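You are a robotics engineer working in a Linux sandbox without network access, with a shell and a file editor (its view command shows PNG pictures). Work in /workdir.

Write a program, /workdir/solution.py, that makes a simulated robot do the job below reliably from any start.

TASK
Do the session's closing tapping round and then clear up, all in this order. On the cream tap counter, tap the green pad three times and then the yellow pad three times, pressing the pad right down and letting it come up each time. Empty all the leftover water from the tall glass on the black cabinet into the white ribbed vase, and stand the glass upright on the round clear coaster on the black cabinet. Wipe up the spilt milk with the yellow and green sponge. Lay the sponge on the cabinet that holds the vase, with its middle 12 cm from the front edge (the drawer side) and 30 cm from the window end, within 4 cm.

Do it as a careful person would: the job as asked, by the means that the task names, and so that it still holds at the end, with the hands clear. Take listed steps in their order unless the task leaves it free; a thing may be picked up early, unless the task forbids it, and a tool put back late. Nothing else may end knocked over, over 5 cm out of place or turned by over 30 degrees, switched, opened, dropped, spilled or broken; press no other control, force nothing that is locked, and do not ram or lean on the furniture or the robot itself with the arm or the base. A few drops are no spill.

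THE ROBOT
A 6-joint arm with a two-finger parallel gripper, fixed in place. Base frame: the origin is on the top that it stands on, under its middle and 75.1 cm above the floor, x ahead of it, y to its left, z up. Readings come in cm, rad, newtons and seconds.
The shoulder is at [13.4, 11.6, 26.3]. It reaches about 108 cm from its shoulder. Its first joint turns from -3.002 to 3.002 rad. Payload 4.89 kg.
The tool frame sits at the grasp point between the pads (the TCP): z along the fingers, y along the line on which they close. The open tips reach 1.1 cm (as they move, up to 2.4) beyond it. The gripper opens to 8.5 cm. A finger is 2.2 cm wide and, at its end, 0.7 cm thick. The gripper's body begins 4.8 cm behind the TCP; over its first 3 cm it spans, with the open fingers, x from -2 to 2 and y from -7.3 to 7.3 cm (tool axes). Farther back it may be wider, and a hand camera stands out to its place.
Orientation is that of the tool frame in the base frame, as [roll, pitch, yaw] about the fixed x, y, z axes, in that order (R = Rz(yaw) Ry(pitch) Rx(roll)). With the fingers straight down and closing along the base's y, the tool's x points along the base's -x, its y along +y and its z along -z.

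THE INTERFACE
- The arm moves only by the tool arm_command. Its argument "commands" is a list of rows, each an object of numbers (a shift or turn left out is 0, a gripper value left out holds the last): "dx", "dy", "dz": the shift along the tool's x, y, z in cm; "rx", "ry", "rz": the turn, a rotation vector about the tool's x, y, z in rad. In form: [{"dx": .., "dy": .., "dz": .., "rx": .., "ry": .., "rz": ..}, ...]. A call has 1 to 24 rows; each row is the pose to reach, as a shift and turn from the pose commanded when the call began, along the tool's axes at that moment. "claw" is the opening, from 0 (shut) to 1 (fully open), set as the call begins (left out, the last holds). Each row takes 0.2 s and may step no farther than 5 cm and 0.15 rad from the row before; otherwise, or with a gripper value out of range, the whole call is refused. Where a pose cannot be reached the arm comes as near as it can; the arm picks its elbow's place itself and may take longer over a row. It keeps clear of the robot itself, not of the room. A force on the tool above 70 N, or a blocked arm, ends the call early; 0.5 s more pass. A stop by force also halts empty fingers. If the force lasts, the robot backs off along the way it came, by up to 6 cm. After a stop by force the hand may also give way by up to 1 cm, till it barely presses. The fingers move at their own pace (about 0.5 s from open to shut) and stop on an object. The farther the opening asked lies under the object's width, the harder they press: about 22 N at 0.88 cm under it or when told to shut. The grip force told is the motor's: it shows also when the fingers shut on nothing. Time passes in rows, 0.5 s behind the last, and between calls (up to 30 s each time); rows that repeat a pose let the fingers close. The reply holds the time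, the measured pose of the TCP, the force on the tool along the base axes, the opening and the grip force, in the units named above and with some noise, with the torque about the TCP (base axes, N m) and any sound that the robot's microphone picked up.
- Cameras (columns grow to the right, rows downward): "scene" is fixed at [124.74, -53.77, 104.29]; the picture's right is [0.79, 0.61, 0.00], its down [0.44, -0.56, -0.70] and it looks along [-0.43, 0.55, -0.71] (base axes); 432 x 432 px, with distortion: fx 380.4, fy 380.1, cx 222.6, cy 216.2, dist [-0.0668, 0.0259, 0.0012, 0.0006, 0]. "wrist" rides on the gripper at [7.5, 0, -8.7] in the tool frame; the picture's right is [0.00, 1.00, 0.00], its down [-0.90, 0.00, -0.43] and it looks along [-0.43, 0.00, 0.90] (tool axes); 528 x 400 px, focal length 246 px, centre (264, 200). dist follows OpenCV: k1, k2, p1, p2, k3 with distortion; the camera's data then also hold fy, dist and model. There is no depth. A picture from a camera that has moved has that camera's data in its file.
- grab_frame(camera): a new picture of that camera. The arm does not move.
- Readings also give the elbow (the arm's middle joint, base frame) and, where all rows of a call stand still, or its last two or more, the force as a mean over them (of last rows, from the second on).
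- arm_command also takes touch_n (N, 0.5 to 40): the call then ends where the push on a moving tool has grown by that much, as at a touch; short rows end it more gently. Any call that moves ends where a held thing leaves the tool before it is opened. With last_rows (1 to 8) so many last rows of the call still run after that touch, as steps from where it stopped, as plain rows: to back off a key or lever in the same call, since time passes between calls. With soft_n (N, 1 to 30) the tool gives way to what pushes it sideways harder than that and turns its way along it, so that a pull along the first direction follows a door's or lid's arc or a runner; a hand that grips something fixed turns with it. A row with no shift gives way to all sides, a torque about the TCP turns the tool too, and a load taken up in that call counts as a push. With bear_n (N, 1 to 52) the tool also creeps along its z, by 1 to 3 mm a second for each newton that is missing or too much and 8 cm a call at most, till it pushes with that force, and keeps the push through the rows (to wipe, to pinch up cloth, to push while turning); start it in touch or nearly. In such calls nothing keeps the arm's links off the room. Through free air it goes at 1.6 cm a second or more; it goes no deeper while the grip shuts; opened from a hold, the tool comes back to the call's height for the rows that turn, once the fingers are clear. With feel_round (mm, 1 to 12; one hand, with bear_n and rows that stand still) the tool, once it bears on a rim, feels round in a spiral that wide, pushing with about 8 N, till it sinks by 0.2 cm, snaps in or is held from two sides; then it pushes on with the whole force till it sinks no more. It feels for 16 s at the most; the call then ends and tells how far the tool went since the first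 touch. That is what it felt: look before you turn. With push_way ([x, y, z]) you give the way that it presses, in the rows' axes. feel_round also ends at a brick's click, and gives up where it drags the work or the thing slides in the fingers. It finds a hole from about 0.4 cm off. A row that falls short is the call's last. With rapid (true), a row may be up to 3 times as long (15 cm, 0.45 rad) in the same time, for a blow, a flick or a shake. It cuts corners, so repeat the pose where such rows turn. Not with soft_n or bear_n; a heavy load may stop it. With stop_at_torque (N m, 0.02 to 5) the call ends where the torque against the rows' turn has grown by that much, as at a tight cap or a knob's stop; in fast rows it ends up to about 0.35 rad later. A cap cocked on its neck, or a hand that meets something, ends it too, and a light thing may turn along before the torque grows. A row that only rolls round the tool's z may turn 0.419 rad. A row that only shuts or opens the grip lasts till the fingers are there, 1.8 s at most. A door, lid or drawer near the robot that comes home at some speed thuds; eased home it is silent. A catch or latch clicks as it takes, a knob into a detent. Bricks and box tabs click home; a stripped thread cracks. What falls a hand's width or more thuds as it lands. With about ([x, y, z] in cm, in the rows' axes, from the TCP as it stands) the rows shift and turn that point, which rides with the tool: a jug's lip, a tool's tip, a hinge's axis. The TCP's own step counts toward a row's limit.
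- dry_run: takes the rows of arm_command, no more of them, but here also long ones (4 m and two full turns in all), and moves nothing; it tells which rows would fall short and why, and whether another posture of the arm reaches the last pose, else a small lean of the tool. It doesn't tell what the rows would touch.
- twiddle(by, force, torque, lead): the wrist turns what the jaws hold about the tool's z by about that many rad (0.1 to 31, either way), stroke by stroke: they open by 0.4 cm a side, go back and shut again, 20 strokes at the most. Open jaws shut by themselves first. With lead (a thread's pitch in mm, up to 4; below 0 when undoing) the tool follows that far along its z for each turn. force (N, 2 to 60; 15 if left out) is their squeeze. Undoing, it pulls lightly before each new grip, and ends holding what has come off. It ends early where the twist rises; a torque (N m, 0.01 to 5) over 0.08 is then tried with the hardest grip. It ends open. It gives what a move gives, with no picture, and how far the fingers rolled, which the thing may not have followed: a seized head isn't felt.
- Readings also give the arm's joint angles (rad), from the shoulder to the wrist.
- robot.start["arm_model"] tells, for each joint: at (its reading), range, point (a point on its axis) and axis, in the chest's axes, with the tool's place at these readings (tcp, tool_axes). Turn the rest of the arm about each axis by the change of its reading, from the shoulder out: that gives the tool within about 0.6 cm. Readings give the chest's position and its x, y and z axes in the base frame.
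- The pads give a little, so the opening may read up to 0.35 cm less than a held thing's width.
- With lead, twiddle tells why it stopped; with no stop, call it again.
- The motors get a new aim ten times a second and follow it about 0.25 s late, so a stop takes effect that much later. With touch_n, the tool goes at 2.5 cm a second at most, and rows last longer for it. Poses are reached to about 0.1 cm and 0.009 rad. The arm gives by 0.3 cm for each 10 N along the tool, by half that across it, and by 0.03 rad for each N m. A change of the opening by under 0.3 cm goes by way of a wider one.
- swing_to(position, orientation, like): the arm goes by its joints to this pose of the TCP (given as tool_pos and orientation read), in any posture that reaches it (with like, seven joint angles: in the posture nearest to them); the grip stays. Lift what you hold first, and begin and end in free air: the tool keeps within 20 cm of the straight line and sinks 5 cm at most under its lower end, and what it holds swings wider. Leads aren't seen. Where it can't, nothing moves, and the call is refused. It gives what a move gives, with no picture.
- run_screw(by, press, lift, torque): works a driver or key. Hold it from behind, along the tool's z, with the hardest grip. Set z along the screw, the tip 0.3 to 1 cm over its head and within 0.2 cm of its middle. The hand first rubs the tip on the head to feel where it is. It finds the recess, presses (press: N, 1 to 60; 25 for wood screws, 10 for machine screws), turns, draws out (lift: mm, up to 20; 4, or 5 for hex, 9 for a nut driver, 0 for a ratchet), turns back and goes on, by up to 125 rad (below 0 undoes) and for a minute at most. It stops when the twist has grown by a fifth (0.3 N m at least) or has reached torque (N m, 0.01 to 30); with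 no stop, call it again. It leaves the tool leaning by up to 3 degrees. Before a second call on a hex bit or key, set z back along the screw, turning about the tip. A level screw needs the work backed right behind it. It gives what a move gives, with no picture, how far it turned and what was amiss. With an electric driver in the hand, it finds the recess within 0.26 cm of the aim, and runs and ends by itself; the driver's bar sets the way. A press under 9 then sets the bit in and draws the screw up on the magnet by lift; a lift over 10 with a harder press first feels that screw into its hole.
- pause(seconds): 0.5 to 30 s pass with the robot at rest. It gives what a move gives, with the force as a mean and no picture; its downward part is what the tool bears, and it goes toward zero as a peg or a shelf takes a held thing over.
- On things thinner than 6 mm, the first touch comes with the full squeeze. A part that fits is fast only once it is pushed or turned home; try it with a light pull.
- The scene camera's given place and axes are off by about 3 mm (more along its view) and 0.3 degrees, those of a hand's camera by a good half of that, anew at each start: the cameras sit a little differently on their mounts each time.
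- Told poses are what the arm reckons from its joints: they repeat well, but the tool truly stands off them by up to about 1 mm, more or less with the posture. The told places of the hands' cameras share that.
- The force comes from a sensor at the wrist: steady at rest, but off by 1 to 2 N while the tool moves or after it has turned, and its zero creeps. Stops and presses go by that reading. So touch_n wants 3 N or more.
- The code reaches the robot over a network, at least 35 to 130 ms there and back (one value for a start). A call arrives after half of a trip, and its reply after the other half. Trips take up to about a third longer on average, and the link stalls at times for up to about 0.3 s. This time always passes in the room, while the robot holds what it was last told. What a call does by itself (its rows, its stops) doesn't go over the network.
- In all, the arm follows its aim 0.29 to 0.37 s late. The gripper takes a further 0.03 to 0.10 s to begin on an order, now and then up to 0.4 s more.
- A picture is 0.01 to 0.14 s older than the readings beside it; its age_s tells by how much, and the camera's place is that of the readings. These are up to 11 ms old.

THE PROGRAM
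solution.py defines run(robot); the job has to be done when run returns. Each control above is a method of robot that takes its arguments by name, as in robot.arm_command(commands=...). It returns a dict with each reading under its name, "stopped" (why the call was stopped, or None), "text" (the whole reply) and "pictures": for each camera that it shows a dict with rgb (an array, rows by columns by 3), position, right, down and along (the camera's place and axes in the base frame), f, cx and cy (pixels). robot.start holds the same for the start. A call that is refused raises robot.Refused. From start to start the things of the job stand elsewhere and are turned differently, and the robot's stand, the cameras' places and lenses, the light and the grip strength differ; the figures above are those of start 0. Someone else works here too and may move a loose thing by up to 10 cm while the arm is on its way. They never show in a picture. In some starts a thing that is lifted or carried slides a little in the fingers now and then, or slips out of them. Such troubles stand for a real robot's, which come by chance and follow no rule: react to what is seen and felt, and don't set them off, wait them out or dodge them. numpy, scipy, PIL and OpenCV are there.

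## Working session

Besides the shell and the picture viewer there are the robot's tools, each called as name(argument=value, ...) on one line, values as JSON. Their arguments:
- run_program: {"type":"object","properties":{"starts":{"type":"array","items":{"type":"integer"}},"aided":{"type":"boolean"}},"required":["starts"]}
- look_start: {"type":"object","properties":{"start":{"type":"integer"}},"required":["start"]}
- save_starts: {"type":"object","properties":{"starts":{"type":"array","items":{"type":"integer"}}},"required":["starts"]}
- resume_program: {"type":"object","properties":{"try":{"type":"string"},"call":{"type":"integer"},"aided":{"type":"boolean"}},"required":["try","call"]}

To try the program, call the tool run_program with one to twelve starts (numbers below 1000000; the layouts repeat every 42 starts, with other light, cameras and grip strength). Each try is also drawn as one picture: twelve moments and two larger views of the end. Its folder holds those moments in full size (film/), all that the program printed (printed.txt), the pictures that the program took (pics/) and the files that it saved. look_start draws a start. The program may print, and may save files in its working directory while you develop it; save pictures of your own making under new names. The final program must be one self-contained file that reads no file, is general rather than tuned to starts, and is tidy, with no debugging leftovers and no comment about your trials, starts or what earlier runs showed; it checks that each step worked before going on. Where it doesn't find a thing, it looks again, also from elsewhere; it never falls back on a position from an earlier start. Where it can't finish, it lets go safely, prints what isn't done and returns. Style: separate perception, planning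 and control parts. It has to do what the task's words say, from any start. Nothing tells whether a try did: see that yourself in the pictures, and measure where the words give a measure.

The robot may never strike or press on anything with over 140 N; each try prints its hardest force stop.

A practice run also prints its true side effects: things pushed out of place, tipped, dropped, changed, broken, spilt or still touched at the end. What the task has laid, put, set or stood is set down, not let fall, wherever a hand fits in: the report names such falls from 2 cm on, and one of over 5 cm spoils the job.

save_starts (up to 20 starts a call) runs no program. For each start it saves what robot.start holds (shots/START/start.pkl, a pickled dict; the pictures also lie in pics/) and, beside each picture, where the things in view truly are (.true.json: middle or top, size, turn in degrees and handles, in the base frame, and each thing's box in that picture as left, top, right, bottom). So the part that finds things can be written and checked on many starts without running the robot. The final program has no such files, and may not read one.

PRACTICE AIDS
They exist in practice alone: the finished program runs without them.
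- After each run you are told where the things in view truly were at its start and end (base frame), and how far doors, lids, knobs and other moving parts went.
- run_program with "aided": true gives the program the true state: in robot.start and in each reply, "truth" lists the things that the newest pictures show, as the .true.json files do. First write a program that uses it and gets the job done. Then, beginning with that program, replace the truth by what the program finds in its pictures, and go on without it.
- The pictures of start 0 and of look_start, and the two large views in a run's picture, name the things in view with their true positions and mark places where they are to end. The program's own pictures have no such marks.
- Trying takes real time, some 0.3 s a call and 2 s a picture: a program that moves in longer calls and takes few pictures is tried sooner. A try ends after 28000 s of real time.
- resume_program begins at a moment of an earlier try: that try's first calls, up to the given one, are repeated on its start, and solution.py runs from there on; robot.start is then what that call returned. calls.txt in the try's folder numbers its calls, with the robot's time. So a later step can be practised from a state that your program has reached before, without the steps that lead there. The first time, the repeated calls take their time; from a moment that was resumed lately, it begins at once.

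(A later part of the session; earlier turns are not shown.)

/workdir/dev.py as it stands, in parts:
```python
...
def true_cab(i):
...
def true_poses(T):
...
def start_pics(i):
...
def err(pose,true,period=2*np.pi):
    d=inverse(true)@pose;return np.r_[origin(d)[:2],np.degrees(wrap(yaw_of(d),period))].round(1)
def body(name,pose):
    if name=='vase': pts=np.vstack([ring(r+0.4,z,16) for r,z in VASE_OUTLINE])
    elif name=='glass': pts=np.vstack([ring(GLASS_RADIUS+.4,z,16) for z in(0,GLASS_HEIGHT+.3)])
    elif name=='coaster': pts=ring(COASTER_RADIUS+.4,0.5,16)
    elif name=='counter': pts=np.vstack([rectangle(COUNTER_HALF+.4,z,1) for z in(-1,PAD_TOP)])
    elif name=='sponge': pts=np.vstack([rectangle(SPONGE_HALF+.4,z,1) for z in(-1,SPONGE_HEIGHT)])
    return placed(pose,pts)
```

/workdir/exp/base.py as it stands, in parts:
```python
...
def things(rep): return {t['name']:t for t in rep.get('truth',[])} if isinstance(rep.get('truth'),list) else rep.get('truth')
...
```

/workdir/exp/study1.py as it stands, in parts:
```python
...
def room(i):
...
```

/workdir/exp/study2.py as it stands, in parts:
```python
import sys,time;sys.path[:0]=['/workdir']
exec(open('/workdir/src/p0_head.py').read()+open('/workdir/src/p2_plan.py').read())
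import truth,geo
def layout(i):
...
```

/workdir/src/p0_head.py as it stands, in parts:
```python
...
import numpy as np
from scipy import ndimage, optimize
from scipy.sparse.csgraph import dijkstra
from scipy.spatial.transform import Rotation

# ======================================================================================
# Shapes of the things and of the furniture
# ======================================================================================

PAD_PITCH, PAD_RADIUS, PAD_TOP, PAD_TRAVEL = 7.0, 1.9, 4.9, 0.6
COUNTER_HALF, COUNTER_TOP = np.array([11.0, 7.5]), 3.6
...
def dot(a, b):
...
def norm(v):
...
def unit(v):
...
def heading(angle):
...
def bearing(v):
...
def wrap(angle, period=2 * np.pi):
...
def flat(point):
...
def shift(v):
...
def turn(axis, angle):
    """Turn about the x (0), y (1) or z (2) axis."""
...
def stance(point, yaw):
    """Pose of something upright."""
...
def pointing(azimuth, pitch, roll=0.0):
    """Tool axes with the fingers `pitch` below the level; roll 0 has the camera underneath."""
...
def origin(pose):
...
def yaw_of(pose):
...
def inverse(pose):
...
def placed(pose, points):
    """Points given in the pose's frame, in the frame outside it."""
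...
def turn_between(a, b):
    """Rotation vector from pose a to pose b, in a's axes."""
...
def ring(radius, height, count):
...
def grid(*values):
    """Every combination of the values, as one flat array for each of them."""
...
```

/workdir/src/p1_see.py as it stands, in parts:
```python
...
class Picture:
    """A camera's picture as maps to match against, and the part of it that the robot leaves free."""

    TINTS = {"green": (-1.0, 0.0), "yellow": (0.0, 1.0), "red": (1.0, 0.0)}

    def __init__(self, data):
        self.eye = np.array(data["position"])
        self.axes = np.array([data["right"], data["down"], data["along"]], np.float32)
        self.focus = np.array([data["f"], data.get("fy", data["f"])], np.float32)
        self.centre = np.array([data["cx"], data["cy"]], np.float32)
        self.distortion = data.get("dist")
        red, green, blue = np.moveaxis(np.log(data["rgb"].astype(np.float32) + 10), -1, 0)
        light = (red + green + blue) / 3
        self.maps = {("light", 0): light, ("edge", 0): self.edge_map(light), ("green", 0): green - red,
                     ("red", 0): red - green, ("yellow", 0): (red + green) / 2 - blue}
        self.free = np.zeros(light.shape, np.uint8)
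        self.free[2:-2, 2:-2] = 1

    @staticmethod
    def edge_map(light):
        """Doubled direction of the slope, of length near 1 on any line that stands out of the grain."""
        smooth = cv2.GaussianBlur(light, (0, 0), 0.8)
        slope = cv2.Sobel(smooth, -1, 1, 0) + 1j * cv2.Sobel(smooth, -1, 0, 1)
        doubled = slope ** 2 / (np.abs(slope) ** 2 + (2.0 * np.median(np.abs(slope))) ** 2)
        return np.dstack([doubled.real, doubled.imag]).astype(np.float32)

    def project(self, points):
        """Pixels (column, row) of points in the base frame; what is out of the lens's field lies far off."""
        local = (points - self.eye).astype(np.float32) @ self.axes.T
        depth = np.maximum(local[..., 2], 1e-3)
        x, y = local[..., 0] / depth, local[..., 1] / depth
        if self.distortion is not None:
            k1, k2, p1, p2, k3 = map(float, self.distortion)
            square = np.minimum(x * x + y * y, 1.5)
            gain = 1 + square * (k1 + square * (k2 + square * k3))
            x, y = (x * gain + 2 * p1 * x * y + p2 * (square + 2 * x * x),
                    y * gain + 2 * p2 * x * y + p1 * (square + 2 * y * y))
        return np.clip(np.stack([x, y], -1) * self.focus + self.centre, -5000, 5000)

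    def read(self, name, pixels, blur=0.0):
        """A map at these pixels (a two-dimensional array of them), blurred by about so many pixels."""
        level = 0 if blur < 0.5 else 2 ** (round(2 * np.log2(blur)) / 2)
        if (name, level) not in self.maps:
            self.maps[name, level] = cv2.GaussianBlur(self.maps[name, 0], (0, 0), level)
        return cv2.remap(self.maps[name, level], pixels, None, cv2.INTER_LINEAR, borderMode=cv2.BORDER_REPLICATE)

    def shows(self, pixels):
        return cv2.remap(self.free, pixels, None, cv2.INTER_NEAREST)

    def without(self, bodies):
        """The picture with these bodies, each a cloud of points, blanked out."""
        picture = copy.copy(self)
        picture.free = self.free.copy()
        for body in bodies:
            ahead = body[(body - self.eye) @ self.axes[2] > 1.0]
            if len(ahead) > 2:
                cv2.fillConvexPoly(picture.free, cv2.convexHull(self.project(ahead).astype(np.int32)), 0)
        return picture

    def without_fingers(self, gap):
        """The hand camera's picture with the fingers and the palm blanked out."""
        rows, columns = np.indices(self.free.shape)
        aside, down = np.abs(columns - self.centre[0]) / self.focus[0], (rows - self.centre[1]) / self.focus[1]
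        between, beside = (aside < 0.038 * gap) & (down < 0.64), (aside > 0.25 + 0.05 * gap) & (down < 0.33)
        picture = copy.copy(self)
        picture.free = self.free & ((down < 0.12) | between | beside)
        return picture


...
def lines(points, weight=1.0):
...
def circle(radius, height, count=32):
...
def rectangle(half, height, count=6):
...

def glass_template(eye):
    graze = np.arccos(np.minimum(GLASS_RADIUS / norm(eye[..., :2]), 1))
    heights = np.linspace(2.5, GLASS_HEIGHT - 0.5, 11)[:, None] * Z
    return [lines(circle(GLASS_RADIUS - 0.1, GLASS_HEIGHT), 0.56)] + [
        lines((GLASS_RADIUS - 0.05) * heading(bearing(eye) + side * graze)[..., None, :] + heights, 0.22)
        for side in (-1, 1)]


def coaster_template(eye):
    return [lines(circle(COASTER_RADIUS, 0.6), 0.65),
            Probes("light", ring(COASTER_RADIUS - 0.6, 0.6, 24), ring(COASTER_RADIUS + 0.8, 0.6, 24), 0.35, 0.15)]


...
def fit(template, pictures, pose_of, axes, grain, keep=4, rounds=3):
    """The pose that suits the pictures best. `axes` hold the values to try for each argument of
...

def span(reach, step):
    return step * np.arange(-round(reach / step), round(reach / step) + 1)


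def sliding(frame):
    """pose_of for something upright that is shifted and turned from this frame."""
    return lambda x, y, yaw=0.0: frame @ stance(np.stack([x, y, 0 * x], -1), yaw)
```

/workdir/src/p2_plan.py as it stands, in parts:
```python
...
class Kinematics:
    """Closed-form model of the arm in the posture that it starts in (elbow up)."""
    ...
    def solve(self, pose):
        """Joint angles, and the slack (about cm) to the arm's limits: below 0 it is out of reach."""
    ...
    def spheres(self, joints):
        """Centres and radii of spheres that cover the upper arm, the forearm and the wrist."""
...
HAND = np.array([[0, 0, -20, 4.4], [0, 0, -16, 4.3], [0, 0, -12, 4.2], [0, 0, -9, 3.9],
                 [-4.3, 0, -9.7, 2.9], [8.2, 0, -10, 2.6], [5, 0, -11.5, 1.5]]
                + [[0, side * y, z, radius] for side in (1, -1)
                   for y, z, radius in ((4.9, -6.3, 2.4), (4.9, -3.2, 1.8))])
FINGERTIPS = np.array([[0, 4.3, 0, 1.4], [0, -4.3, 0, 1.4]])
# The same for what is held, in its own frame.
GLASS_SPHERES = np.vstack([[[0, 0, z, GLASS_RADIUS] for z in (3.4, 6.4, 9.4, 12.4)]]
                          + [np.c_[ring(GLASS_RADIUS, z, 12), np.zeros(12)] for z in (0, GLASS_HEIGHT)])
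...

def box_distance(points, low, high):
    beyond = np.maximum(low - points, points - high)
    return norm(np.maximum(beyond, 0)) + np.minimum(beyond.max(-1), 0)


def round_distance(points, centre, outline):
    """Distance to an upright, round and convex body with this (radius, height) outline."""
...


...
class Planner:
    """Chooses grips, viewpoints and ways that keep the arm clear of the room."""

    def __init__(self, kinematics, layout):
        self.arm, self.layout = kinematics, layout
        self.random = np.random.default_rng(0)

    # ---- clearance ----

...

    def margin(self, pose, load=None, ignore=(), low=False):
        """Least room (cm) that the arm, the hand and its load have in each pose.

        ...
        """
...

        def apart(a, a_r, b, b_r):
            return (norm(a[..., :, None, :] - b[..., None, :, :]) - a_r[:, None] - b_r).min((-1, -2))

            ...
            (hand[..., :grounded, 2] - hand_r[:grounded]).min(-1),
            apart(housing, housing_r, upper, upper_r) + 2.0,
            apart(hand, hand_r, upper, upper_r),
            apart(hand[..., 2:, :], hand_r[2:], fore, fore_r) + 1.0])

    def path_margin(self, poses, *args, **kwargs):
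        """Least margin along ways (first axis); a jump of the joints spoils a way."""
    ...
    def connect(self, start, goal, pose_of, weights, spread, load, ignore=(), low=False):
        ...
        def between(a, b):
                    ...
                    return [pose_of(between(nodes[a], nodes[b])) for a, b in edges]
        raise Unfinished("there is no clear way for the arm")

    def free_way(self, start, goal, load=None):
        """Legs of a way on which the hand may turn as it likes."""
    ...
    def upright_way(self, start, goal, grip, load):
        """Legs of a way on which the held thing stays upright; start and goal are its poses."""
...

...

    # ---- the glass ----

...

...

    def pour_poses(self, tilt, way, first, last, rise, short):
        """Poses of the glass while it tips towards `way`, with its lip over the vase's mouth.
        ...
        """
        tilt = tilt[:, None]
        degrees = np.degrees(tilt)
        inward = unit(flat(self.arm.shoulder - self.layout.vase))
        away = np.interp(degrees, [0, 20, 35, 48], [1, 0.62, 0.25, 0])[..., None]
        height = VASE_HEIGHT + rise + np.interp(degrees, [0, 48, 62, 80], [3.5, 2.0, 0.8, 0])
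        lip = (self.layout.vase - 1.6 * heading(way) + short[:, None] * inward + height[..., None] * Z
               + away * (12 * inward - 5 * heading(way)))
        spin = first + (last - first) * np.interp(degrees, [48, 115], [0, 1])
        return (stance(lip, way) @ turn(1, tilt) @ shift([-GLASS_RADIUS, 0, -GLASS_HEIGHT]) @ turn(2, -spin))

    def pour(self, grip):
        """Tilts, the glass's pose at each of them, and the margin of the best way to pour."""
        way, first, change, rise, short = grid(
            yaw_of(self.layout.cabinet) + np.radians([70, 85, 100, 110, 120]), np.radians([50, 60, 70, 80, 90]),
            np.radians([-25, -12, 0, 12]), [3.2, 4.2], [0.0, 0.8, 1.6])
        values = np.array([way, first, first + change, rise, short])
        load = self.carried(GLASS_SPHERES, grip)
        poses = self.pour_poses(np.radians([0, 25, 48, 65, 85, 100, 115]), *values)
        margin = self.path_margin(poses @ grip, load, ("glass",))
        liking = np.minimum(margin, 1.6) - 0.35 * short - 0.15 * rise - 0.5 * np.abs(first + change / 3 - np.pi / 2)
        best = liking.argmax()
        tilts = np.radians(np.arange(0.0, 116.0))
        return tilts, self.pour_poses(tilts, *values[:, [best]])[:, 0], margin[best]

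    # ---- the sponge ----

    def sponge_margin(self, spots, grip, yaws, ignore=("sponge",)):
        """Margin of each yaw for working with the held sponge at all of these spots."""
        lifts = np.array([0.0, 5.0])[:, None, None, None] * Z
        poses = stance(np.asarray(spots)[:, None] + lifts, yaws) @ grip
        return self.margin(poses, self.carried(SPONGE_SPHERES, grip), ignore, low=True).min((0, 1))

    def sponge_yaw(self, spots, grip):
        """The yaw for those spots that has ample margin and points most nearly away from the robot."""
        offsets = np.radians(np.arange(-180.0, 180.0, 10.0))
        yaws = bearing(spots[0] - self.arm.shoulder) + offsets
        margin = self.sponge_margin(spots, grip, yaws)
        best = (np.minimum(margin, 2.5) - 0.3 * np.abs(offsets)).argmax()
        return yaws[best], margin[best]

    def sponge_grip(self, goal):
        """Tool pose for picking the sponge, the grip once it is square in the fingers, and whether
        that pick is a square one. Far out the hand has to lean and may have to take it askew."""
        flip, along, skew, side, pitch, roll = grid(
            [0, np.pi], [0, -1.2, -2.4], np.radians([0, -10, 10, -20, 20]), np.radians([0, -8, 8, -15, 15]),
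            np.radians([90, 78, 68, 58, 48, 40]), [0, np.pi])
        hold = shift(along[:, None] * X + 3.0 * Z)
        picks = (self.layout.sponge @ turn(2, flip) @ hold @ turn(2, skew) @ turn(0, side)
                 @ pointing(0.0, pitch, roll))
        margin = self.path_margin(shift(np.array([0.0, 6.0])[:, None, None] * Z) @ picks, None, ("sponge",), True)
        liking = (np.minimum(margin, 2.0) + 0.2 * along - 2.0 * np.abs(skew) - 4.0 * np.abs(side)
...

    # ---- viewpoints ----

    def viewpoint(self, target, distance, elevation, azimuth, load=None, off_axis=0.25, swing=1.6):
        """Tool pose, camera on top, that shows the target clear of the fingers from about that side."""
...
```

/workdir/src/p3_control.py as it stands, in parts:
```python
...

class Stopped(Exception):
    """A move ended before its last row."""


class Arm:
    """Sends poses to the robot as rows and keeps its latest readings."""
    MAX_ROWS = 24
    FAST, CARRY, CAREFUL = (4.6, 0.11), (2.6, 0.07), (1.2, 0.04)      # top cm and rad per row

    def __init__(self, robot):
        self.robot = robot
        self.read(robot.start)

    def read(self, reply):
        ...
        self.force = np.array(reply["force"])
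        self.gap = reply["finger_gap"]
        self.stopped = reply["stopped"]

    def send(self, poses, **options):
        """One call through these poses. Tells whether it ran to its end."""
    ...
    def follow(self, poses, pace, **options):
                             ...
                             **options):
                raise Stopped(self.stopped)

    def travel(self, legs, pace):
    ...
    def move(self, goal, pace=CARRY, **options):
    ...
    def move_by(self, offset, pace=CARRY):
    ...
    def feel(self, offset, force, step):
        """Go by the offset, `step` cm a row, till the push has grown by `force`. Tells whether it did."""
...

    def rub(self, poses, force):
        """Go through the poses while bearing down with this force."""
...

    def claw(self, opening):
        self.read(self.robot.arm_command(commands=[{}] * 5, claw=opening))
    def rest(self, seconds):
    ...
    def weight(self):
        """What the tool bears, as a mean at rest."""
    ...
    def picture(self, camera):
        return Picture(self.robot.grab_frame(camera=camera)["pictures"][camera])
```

View /workdir/tmp/a.png

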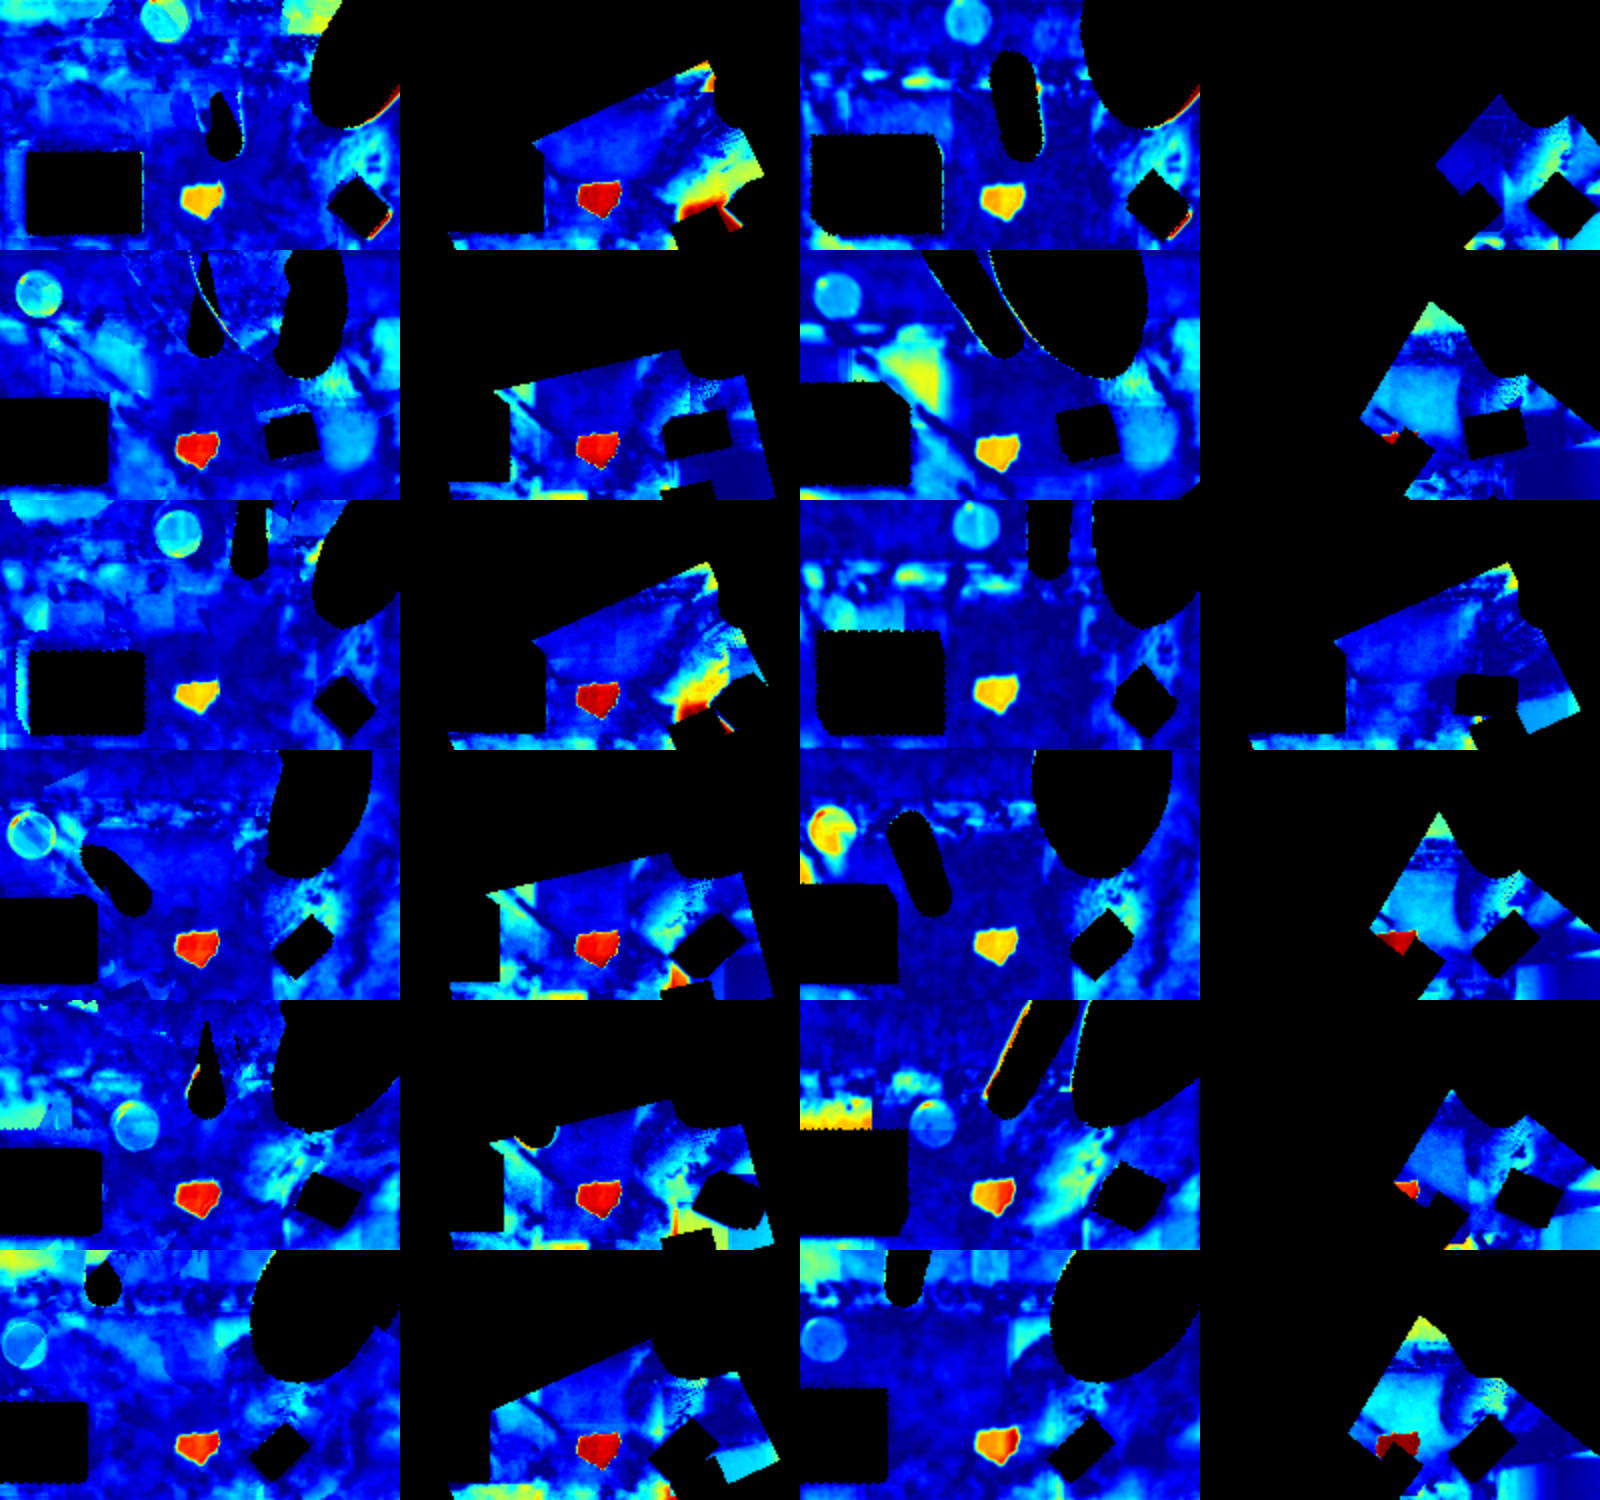

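```bash
cd /workdir; cp src/p2_plan.py exp/p2_old.py; cp src/p3_control.py exp/p3_old.py; cp src/p0_head.py exp/p0_old.py
python3 - <<'E'
s=open('src/p0_head.py').read()
a=s.index('PAD_PITCH, PAD_RADIUS');b=s.index('# ======================================================================================\n# Geometry')
s=s[:a]+'''COUNTER_HALF, COUNTER_TOP, PAD_TOP = np.array([11.0, 7.5]), 3.6, 4.9
PAD_PLACES = {"green": (-7.0, -4.0), "yellow": (0.0, -4.0), "red": (7.0, -4.0)}
DIAL_PLACE, DIAL_STEP = (-4.6, 2.8, 0.0), np.radians(12.15)

GLASS_RADIUS, GLASS_BORE, GLASS_HEIGHT = 3.42, 3.2, 15.8
COASTER_RADIUS, COASTER_HEIGHT, COASTER_FLOOR = 4.55, 0.85, 0.5
VASE_HEIGHT, VASE_MOUTH = 27.2, 4.8
SPONGE_HALF, SPONGE_HEIGHT = np.array([4.5, 3.0]), 3.2

# Boxes as half sides and height, round things as a convex (radius, height) outline.
BOXES = {"counter": (COUNTER_HALF, PAD_TOP), "sponge": (SPONGE_HALF, SPONGE_HEIGHT)}
OUTLINES = {name: np.array(outline, float) for name, outline in {
    "vase": [[0, 0], [4.8, 0], [7.6, 4], [9.7, 8.5], [11.0, 13], [11.3, 17], [10.5, 21], [8.5, 24.5],
             [5.8, 27.3], [0, 27.3]],
    "glass": [[0, 0], [GLASS_RADIUS, 0], [GLASS_RADIUS, GLASS_HEIGHT], [0, GLASS_HEIGHT]],
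    "coaster": [[0, 0], [COASTER_RADIUS, 0], [COASTER_RADIUS, COASTER_HEIGHT], [0, COASTER_HEIGHT]]}.items()}

# The cabinet's frame has its origin at the front corner on the window end:
# x runs along the front edge towards the window, y towards the wall.
CABINET_LENGTH, CABINET_DEPTH, CABINET_ROUNDING = 92.0, 53.4, 5.0
CABINET_MIDDLE = np.array([-CABINET_LENGTH / 2, CABINET_DEPTH / 2, 0.0])
PICTURE_CASE = (np.array([-101.0, 47.3, 18.2]), np.array([-13.0, 70.0, 300.0]))

TAPS = 3
SPONGE_GOAL = np.array([-30.0, 12.0, 0.0])


@dataclass
class Layout:
    """Where everything was last seen. What is in the hand or not yet found is missing from `things`."""
    cabinet: np.ndarray = None
    things: dict = field(default_factory=dict)
    milk: np.ndarray = None
    surveyed: bool = False


class Setback(Exception):
    """A step went wrong in a way that another attempt may mend."""


class Unfinished(Exception):
    """A step of the job cannot be done."""


'''+s[b:]
s+='''

def span(reach, step):
    return step * np.arange(-round(reach / step), round(reach / step) + 1)


def apart(a, b):
    """Distance and angle between two poses."""
    return norm(origin(a) - origin(b)), norm(turn_between(a, b))
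'''
open('src/p0_head.py','w').write(s)

s=open('src/p1_see.py').read()
s=s.replace('''    TINTS = {"green": (-1.0, 0.0), "yellow": (0.0, 1.0), "red": (1.0, 0.0)}

''','')
a=s.index('def glass_template');b=s.index('def coaster_template')
s=s[:a]+'''def glass_sides(eye, lowest, weight):
    graze = np.arccos(np.minimum(GLASS_RADIUS / norm(eye[..., :2]), 1))
    heights = np.linspace(lowest, GLASS_HEIGHT - 0.7, 11)[:, None] * Z
    return [lines(GLASS_RADIUS * heading(bearing(eye) + side * graze)[..., None, :] + heights, weight / 2)
            for side in (-1, 1)]


def glass_template(eye):
    return [lines(circle((GLASS_RADIUS + GLASS_BORE) / 2, GLASS_HEIGHT), 0.56)] + glass_sides(eye, 2.5, 0.44)


def held_glass_template(eye):
    """From so near, the rim shows as a band with two borders."""
    rim = [lines(circle(radius, GLASS_HEIGHT, 48), 0.4) for radius in (GLASS_BORE, GLASS_RADIUS)]
    return rim + glass_sides(eye, 7.0, 0.2)


'''+s[b:]
s=s[:s.index('def span(')]+'''def sliding(frame, about=np.zeros(3)):
    """`pose_of` for something upright that is shifted from this frame and turned about a point of it."""
    return lambda x, y, yaw=0.0: frame @ stance(about + np.stack([x, y, 0 * x], -1), yaw) @ shift(-about)


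def body(name, pose, more=0.6):
    """A cloud of points round a thing."""
    if name in BOXES:
        half, top = BOXES[name]
        return placed(pose, np.vstack([rectangle(half + more, height, 1) for height in (-1.0, top)]))
    return placed(pose, np.vstack([ring(radius + more, height, 16) for radius, height in OUTLINES[name]]))


@dataclass
class Kind:
    """How a thing is searched for: on what grid (cm), how far turned, and the support that proves it."""
    template: object
    grain: float
    turns: float
    proof: float


KINDS = {"vase": Kind(vase_template, 1.0, 0.0, 0.55), "counter": Kind(counter_template, 2.0, np.pi, 0.52),
         "sponge": Kind(sponge_template, 1.5, np.pi / 2, 0.55), "glass": Kind(glass_template, 0.6, 0.0, 0.48),
         "coaster": Kind(coaster_template, 0.6, 0.0, 0.48)}


class Sight:
    """Finds the things in pictures and keeps the layout up to date."""

    MOVED_AT_MOST = 13.0
    CELL = 0.4

    def __init__(self, layout):
        self.layout = layout

    def uncluttered(self, pictures, sought=None):
        """The pictures with all known things blanked out that could hide or mimic the sought one."""
        bodies = [body(name, pose) for name, pose in self.layout.things.items() if name not in (sought, "coaster")]
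        if sought == "coaster" and self.layout.milk is not None:
            bodies.append((self.layout.milk[:, None] + ring(0.8, 0.0, 6)).reshape(-1, 3))
        return [picture.without(bodies) for picture in pictures]

    def search(self, name, pictures, frame, reach):
        kind = KINDS[name]
        axes = [span(side, kind.grain) for side in reach] + ([span(kind.turns, 0.3)] if kind.turns else [])
        return fit(kind.template, self.uncluttered(pictures, name), sliding(frame), axes, kind.grain, 8, 4)

    def find(self, name, pictures):
        """Look for a thing anywhere on the cabinet, or ahead of the robot while that is unknown."""
        if self.layout.cabinet is None:
            found = self.search(name, pictures, shift(70 * X), (60, 100))
        else:
            found = self.search(name, pictures, self.layout.cabinet @ shift(CABINET_MIDDLE), (43, 24))
        if found.support > KINDS[name].proof * max(1.0, found.shown) ** 0.25:
            self.layout.things[name] = found.pose

    def track(self, name, picture):
        """Measure a thing from near by. Tells whether it was seen; less proof will do where it was expected."""
        last = self.layout.things[name]
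        found = self.search(name, [picture], last, [self.MOVED_AT_MOST] * 2)
        seen = found.support > KINDS[name].proof * (0.7 if apart(found.pose, last)[0] < 1.5 else 1.0)
        if seen:
            self.layout.things[name] = found.pose
        return seen

    def notice_moves(self, picture):
        """Update those things that a picture from afar plainly shows in a new place."""
        for name, last in list(self.layout.things.items()):
            here = self.search(name, [picture], last, (1.5, 1.5))
            if here.shown > 0.6 and here.agreement < 0.6 * KINDS[name].proof:
                there = self.search(name, [picture], last, [self.MOVED_AT_MOST] * 2)
                if there.support > KINDS[name].proof:
                    self.layout.things[name] = there.pose

    # ---- the cabinet ----

    def find_cabinet(self, scene):
        """Place the cabinet roughly by its far corner."""
        found = fit(cabinet_corner_template, self.uncluttered([scene]),
                    lambda yaw, x, y: turn(2, yaw) @ shift(x[..., None] * X + y[..., None] * Y),
                    [span(1.5, 0.05), np.arange(80.0, 170.0, 3.0), np.arange(-50.0, 10.0, 3.0)], 3.0, 6, 2)
        if found.agreement > 0.7:
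            self.layout.cabinet = found.pose

    def measure_cabinet(self, pictures):
        found = fit(cabinet_template, self.uncluttered(pictures), sliding(self.layout.cabinet, CABINET_MIDDLE),
                    [span(6, 1), span(5, 1), span(0.12, 0.015)], 1.0)
        self.layout.cabinet = found.pose if found.agreement > 0.35 else None

    # ---- the counter's dial ----

    def needle(self, picture):
        """The needle's direction on the counter, or None where it can't be read."""
        dial = self.layout.things["counter"] @ shift(DIAL_PLACE)
        found = fit(needle_template, [picture], sliding(dial), [span(0.8, 0.2)] * 2 + [span(np.pi, 0.1)], 0.2)
        return yaw_of(inverse(dial) @ found.pose) if found.support > 0.5 else None

    # ---- the glass in the hand ----

    @staticmethod
    def gripped_glass(picture, expected):
        """The pose that the glass seems to have while it still stands between the fingers, or None."""
        found = fit(held_glass_template, [picture], lambda x, y, z: expected @ shift(np.stack([x, y, z], -1)),
                    [span(1.5, 0.25), span(0.75, 0.25), span(1.0, 0.25)], 0.25, 4, 4)
        return found.pose if found.support > 0.35 else None

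    @staticmethod
    def slipped_glass(picture, expected, height):
        """The same after it may have slid or tipped between the pads, which hold it at this height."""
        def pose_of(x, z, tip):
            return expected @ shift(height * Z) @ turn(1, tip) @ shift(x[..., None] * X + (z - height)[..., None] * Z)

        found = fit(held_glass_template, [picture], pose_of,
                    [span(0.75, 0.25), span(3.5, 0.25), span(0.3, 0.04)], 0.25, 4, 4)
        return found.pose if found.support > 0.35 else None

    # ---- the milk ----

    def whiteness(self, pictures):
        """Cells of the cabinet's top, and how much lighter than their surroundings most views show them."""
        x, y = np.meshgrid(np.arange(6 - CABINET_LENGTH, -6, self.CELL), np.arange(2, CABINET_DEPTH - 2, self.CELL))
        cells = placed(self.layout.cabinet, np.stack([x, y, 0 * x], -1))
        window, layers = int(15 / self.CELL), []
        for picture in self.uncluttered(pictures):
            pixels = picture.project(cells)
            light = np.ma.masked_where(picture.shows(pixels) == 0, picture.read("light", pixels, 1.0))
            if light.count():
                ground = ndimage.grey_opening(light.filled(light.max()), window)
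                layers.append(light - np.maximum(ground, np.ma.median(light)))
        return cells, np.ma.median(np.ma.array(layers), 0) if layers else np.ma.masked_all(x.shape)

    @staticmethod
    def border(patch):
        return ndimage.binary_dilation(patch, iterations=5) & ~ndimage.binary_dilation(patch, iterations=2)

    def find_milk(self, pictures):
        """The spill is the light patch that stands out most sharply from its border."""
        cells, white = self.whiteness(pictures)
        labels, count = ndimage.label(ndimage.binary_opening(white.filled(0) > 0.45, iterations=2))
        sharpest = 0.4
        for patch in (labels == label for label in range(1, count + 1)):
            step = np.median(white.filled(0)[patch]) - np.percentile(white.filled(0.6)[self.border(patch)], 70)
            if patch.sum() * self.CELL ** 2 > 8 and step > sharpest:
                sharpest, self.layout.milk = step, cells[patch]

    def milk_left(self, picture):
        """The area (cm2) of the spill that still looks milky, or None where it isn't in view."""
        cells, white = self.whiteness([picture])
        patch = KDTree(self.layout.milk).query(cells)[0] < self.CELL
        if white[patch].count() < 0.9 * patch.sum() or white[self.border(patch)].count() < 20:
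            return None
        clean = np.percentile(white[self.border(patch)].compressed(), 80)
        return np.sum(white[patch].compressed() > clean + 0.15) * self.CELL ** 2
'''
open('src/p1_see.py','w').write(s)
s=open('src/p0_head.py').read()
s=s.replace("from scipy import ndimage, optimize\n","from scipy import ndimage\n").replace("from scipy.spatial.transform","from scipy.spatial import KDTree\nfrom scipy.spatial.transform")
open('src/p0_head.py','w').write(s)

s=open('src/p2_plan.py').read()
a=s.index('def round_distance');b=s.index('    def margin(self, pose')
s=s[:a]+'''def round_distance(points, outline):
    """Distance to a round, convex body on the z axis with this (radius, height) outline."""
    section = np.stack([norm(points[..., :2]), points[..., 2]], -1)
    normals = unit(np.diff(outline, axis=0)[:, ::-1] * [1, -1])
    return (section @ normals.T - dot(normals, outline[:-1])).max(-1)


def carried(name, grip):
    """A held thing's spheres in the tool frame; `grip` is the tool's pose in the thing's frame."""
    return np.c_[placed(inverse(grip), LOADS[name][:, :3]), LOADS[name][:, 3]]


def densely(corners):
    """A polyline with two more points on each of its legs."""
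    return np.vstack([np.linspace(a, b, 3, endpoint=False) for a, b in itertools.pairwise(corners)] + [corners[-1:]])


class Planner:
    """Chooses grips, viewpoints and ways that keep the arm clear of the room."""

    def __init__(self, kinematics, layout):
        self.arm, self.layout = kinematics, layout
        self.random = np.random.default_rng(0)

    def place_of(self, name):
        return origin(self.layout.things[name])

    # ---- clearance ----

    def robot_bodies(self, pose):
        """Clouds of points round the arm and the hand, to blank them out of a picture."""
        hand = np.vstack([HAND, FINGERTIPS])
        groups = self.arm.spheres(self.arm.solve(pose)[0]) + [(placed(pose, hand[:, :3]), hand[:, 3])]
        ball = unit(np.array([corner for corner in itertools.product((-1.0, 0.0, 1.0), repeat=3) if any(corner)]))
        return [centre + (radius + 0.8) * ball for group in groups for centre, radius in zip(*group)]

    def distance(self, points, ignore=()):
        """Distance of points to the walls and to the things, the cabinet's top left aside."""
        local = placed(inverse(self.layout.cabinet), points)
        found = [CABINET_DEPTH - local[..., 1], 1.0 - local[..., 0], box_distance(local, *PICTURE_CASE),
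                 box_distance(points, *STAND), round_distance(points - flat(self.arm.shoulder), COLUMN)]
        if not self.layout.surveyed:
            height = GLASS_HEIGHT if "vase" in self.layout.things else VASE_HEIGHT
            found.append(box_distance(local, -CABINET_LENGTH * X, CABINET_DEPTH * Y + height * Z))
        for name, pose in self.layout.things.items():
            if name not in ignore:
                inside = placed(inverse(pose), points)
                if name in BOXES:
                    half, top = BOXES[name]
                    found.append(box_distance(inside, np.r_[-half, -9], np.r_[half, top]))
                else:
                    found.append(round_distance(inside, OUTLINES[name]))
        return np.minimum.reduce(found)

'''+s[b:]
s=s.replace('''        def apart(a, a_r, b, b_r):''','''        def between(a, a_r, b, b_r):''').replace("apart(housing,","between(housing,").replace("apart(hand, hand_r,","between(hand, hand_r,").replace("apart(hand[...,","between(hand[...,")
a=s.index('GLASS_SPHERES =');b=s.index('def box_distance')
s=s[:a]+'''LOADS = {"glass": np.vstack([[[0, 0, z, GLASS_RADIUS] for z in (3.4, 6.4, 9.4, 12.4)]]
                            + [np.c_[ring(GLASS_RADIUS, z, 12), np.zeros(12)] for z in (0, GLASS_HEIGHT)]),
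         "sponge": np.array([[x, y, 1.6, 1.8] for x in (-3, 0, 3) for y in (-1.6, 1.6)])}
# The robot's stand, and the column that carries its shoulder.
STAND = (np.array([-25.0, -26.0, 0.0]), np.array([16.0, 15.0, 10.5]))
COLUMN = np.array([[0, 0], [7.0, 0], [7.0, 33.0], [0, 33.0]])

CAMERA_PLACE, CAMERA_TILT = np.array([7.5, 0.0, -8.7]), np.radians(25.5)
SHUT_TIP = 2.4

# Ways of the hand to a standing glass, and of the glass to its place: from above, or in under the picture.
REACH_IN = np.array([[-12, 0, 8], [-7, 0, 1], [-5.5, 0, 0], [0, 0, 0]])
CARRY_IN = np.array([[[-17, 0, 8], [-10, 0, 7.0], [-4, 0, 5.0], [0, 0, 3.0]],
                     [[-17, 0, 8], [-10, 0, 3.5], [-6, 0, 1.7], [0, 0, 1.7]]])


'''+s[b:]
a=s.index('    # ---- the glass ----');b=s.index('    def pour_poses')
s=s[:a]+'''    @staticmethod
    def require(margin, what):
        if margin < 0:
            raise Setback(f"there is no room to {what}")

    # ---- the counter ----

    def tap_way(self, colour):
        """Tool poses over a pad: one that shows the counter, and one with the shut tips just above it."""
        offsets = span(np.pi, np.pi / 12)
        pad = self.layout.things["counter"] @ shift(np.r_[PAD_PLACES[colour], PAD_TOP + SHUT_TIP])
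        ways = pad @ shift(np.array([4.8, 0.5, -1.0])[:, None, None] * Z) @ pointing(offsets - np.pi / 2, np.pi / 2)
        margin = self.path_margin(ways, ignore=("counter",))
        best = (np.minimum(margin, 2.5) - 0.8 * np.abs(offsets)).argmax()
        self.require(margin[best], f"reach the {colour} pad")
        return ways[:2, best]

    # ---- the glass ----

    def side_ways(self, spot, steps):
        """Poses of an upright glass at these steps (first axis) from a spot, for each side (second axis)."""
        return stance(spot, yaw_of(self.layout.cabinet) + self.SIDES) @ shift(steps[:, None])

    def side_liking(self, margin):
        """Ample margin comes first, and then facing the wall at a slant, away from the window's glare."""
        return np.minimum(margin, 4.0) - 0.6 * np.abs(self.SIDES - 1.3)

    def reach_margin(self, spot, grip):
        return self.path_margin(self.side_ways(spot, densely(REACH_IN)) @ grip, ignore=("glass",))

    def glass_grip(self, to_pour):
        """Tool poses for reaching the glass, with a grip that also serves at the vase and at the coaster."""
        glass, choices = self.place_of("glass"), []
        for height, pitch, liking in ((9.5, 24, 1.0), (10.5, 24, 0.6), (11.5, 24, 0.2), (12.0, 30, 0.0)):
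            grip = shift([0, 0, height]) @ pointing(0.0, np.radians(pitch), np.pi)
            margin = self.reach_margin(glass, grip)
            side = self.side_liking(margin).argmax()
            least = min(margin[side], self.reach_margin(self.place_of("coaster"), grip).max(),
                        self.pour(grip)[1] + 0.5 if to_pour else 2.0, 2.0)
            choices.append((least + liking, least, self.side_ways(glass, REACH_IN)[:, side] @ grip))
            if least >= 2.0:
                break
        _, least, way = max(choices, key=lambda choice: choice[0])
        self.require(least, "grip the glass")
        return way

    def glass_way(self, spot, grip):
        """Poses that bring the held glass over a spot from a side where the hand can also draw back."""
        hand, choices = self.reach_margin(spot, grip), []
        for steps in CARRY_IN:
            margin = self.path_margin(self.side_ways(spot, densely(steps)) @ grip, carried("glass", grip))
            liking = self.side_liking(hand) + 2 * np.minimum(margin, 2.0)
            side = liking.argmax()
            choices.append((liking[side], min(hand[side], margin[side]), self.side_ways(spot, steps)[:, side]))
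        _, least, way = max(choices, key=lambda choice: choice[0])
        self.require(least, "set the glass down")
        return way

'''+s[b:]
s=s.replace('''keep the arm clear of the room."""

    def __init__(self, kinematics, layout):''','''keep the arm clear of the room."""

    SIDES = np.radians(np.arange(-30.0, 146.0, 5.0))

    def __init__(self, kinematics, layout):''')
s=s.replace('''        tilt = tilt[:, None]
        degrees = np.degrees(tilt)
        inward = unit(flat(self.arm.shoulder - self.layout.vase))''','''        tilt, vase = tilt[:, None], self.place_of("vase")
        degrees = np.degrees(tilt)
        inward = unit(flat(self.arm.shoulder - vase))''').replace("lip = (self.layout.vase - 1.6","lip = (vase - 1.6")
s=s.replace('''        return (stance(lip, way) @ turn(1, tilt) @ shift([-GLASS_RADIUS, 0, -GLASS_HEIGHT]) @ turn(2, -spin))''','''        return stance(lip, way) @ turn(1, tilt) @ shift([-GLASS_RADIUS, 0, -GLASS_HEIGHT]) @ turn(2, -spin)''')
a=s.index('    def pour(self, grip)');b=s.index('    # ---- viewpoints')
s=s[:a]+'''    def pour(self, grip):
        """The glass's pose at each degree of tilt, and the margin, of the best way to pour."""
        way, first, change, rise, short = grid(
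            yaw_of(self.layout.cabinet) + np.radians([70, 85, 100, 110, 120]), np.radians([50, 60, 70, 80, 90]),
            np.radians([-25, -12, 0, 12]), [3.2, 4.2], [0.0, 0.8, 1.6])
        values = np.array([way, first, first + change, rise, short])
        poses = self.pour_poses(np.radians([0, 25, 48, 65, 85, 100, 115]), *values)
        margin = self.path_margin(poses @ grip, carried("glass", grip), ("glass",))
        liking = np.minimum(margin, 1.6) - 0.35 * short - 0.15 * rise - 0.5 * np.abs(first + change / 3 - np.pi / 2)
        best = liking.argmax()
        return self.pour_poses(np.radians(np.arange(116.0)), *values[:, [best]])[:, 0], margin[best]

    def pour_way(self, grip):
        way, margin = self.pour(grip)
        self.require(margin, "pour")
        return way

    # ---- the sponge ----

    def sponge_yaws(self, spot):
        """All yaws, and a small cost for each that grows as it turns from pointing away from the robot."""
        offsets = np.radians(np.arange(-180.0, 180.0, 10.0))
        return bearing(spot - self.arm.shoulder) + offsets, 0.3 * np.abs(offsets)

    def sponge_margin(self, poses, grip):
        """Margin for working with the held sponge in these poses and for lifting it from them."""
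        lifted = np.array([poses, shift(5 * Z) @ poses])
        return self.margin(lifted @ grip, carried("sponge", grip), ("sponge",), low=True).min(0)

    def sponge_rest(self, grip):
        """Pose and margin for laying the sponge on its spot, or a little beside it where room is short."""
        goal = placed(self.layout.cabinet, SPONGE_GOAL)
        asides = np.vstack([np.zeros(3), ring(1.8, 0.0, 6)])
        yaws, cost = self.sponge_yaws(goal)
        poses = stance(goal + asides[:, None], yaws)
        margin = self.sponge_margin(poses, grip)
        best = np.unravel_index((np.minimum(margin, 2.5) - cost - norm(asides)[:, None]).argmax(), margin.shape)
        return poses[best], margin[best]

    def sponge_grip(self):
        """Tool poses for picking the sponge, and the grip once the fingers have squared it.
        Far out the hand has to lean and may have to take it askew."""
        flip, along, skew, side, pitch, roll = grid(
            [0, np.pi], [0, -1.2, -2.4], np.radians([0, -10, 10, -20, 20]), np.radians([0, -8, 8, -15, 15]),
            np.radians([90, 78, 68, 58, 48, 40]), [0, np.pi])
        hold = shift(along[:, None] * X + 2.8 * Z)
        picks = (self.layout.things["sponge"] @ turn(2, flip) @ hold @ turn(2, skew) @ turn(0, side)
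                 @ pointing(0.0, pitch, roll))
        ways = shift(np.array([6.0, 0.0])[:, None, None] * Z) @ picks
        margin = self.path_margin(ways, None, ("sponge",), True)
        liking = (np.minimum(margin, 2.0) + 0.2 * along - 2.0 * np.abs(skew) - 4.0 * np.abs(side)
                  - 0.8 * np.abs(pitch - 1.2))
        tried = set()
        for k in np.argsort(-liking):
            if margin[k] > 0.3 and (along[k], pitch[k], roll[k]) not in tried:
                grip = hold[k] @ pointing(0.0, pitch[k], roll[k])
                if self.sponge_rest(grip)[1] > 1.0:
                    return ways[:, k], grip
                tried.add((along[k], pitch[k], roll[k]))
        raise Setback("there is no room to grip the sponge")

    def strokes(self, grip):
        """For each of several overlapping lanes across the milk, the sponge's poses there and back."""
        middle = self.layout.milk.mean(0)
        yaws, cost = self.sponge_yaws(middle)
        frames = stance(middle, yaws)
        milk = placed(inverse(frames), self.layout.milk)
        low, high = milk.min(1) + [-1.5, 0.7, 0], milk.max(1) + [1.5, -0.7, 0]
        corners = np.array([np.where([x, y, True], low, high) for x in (True, False) for y in (True, False)])
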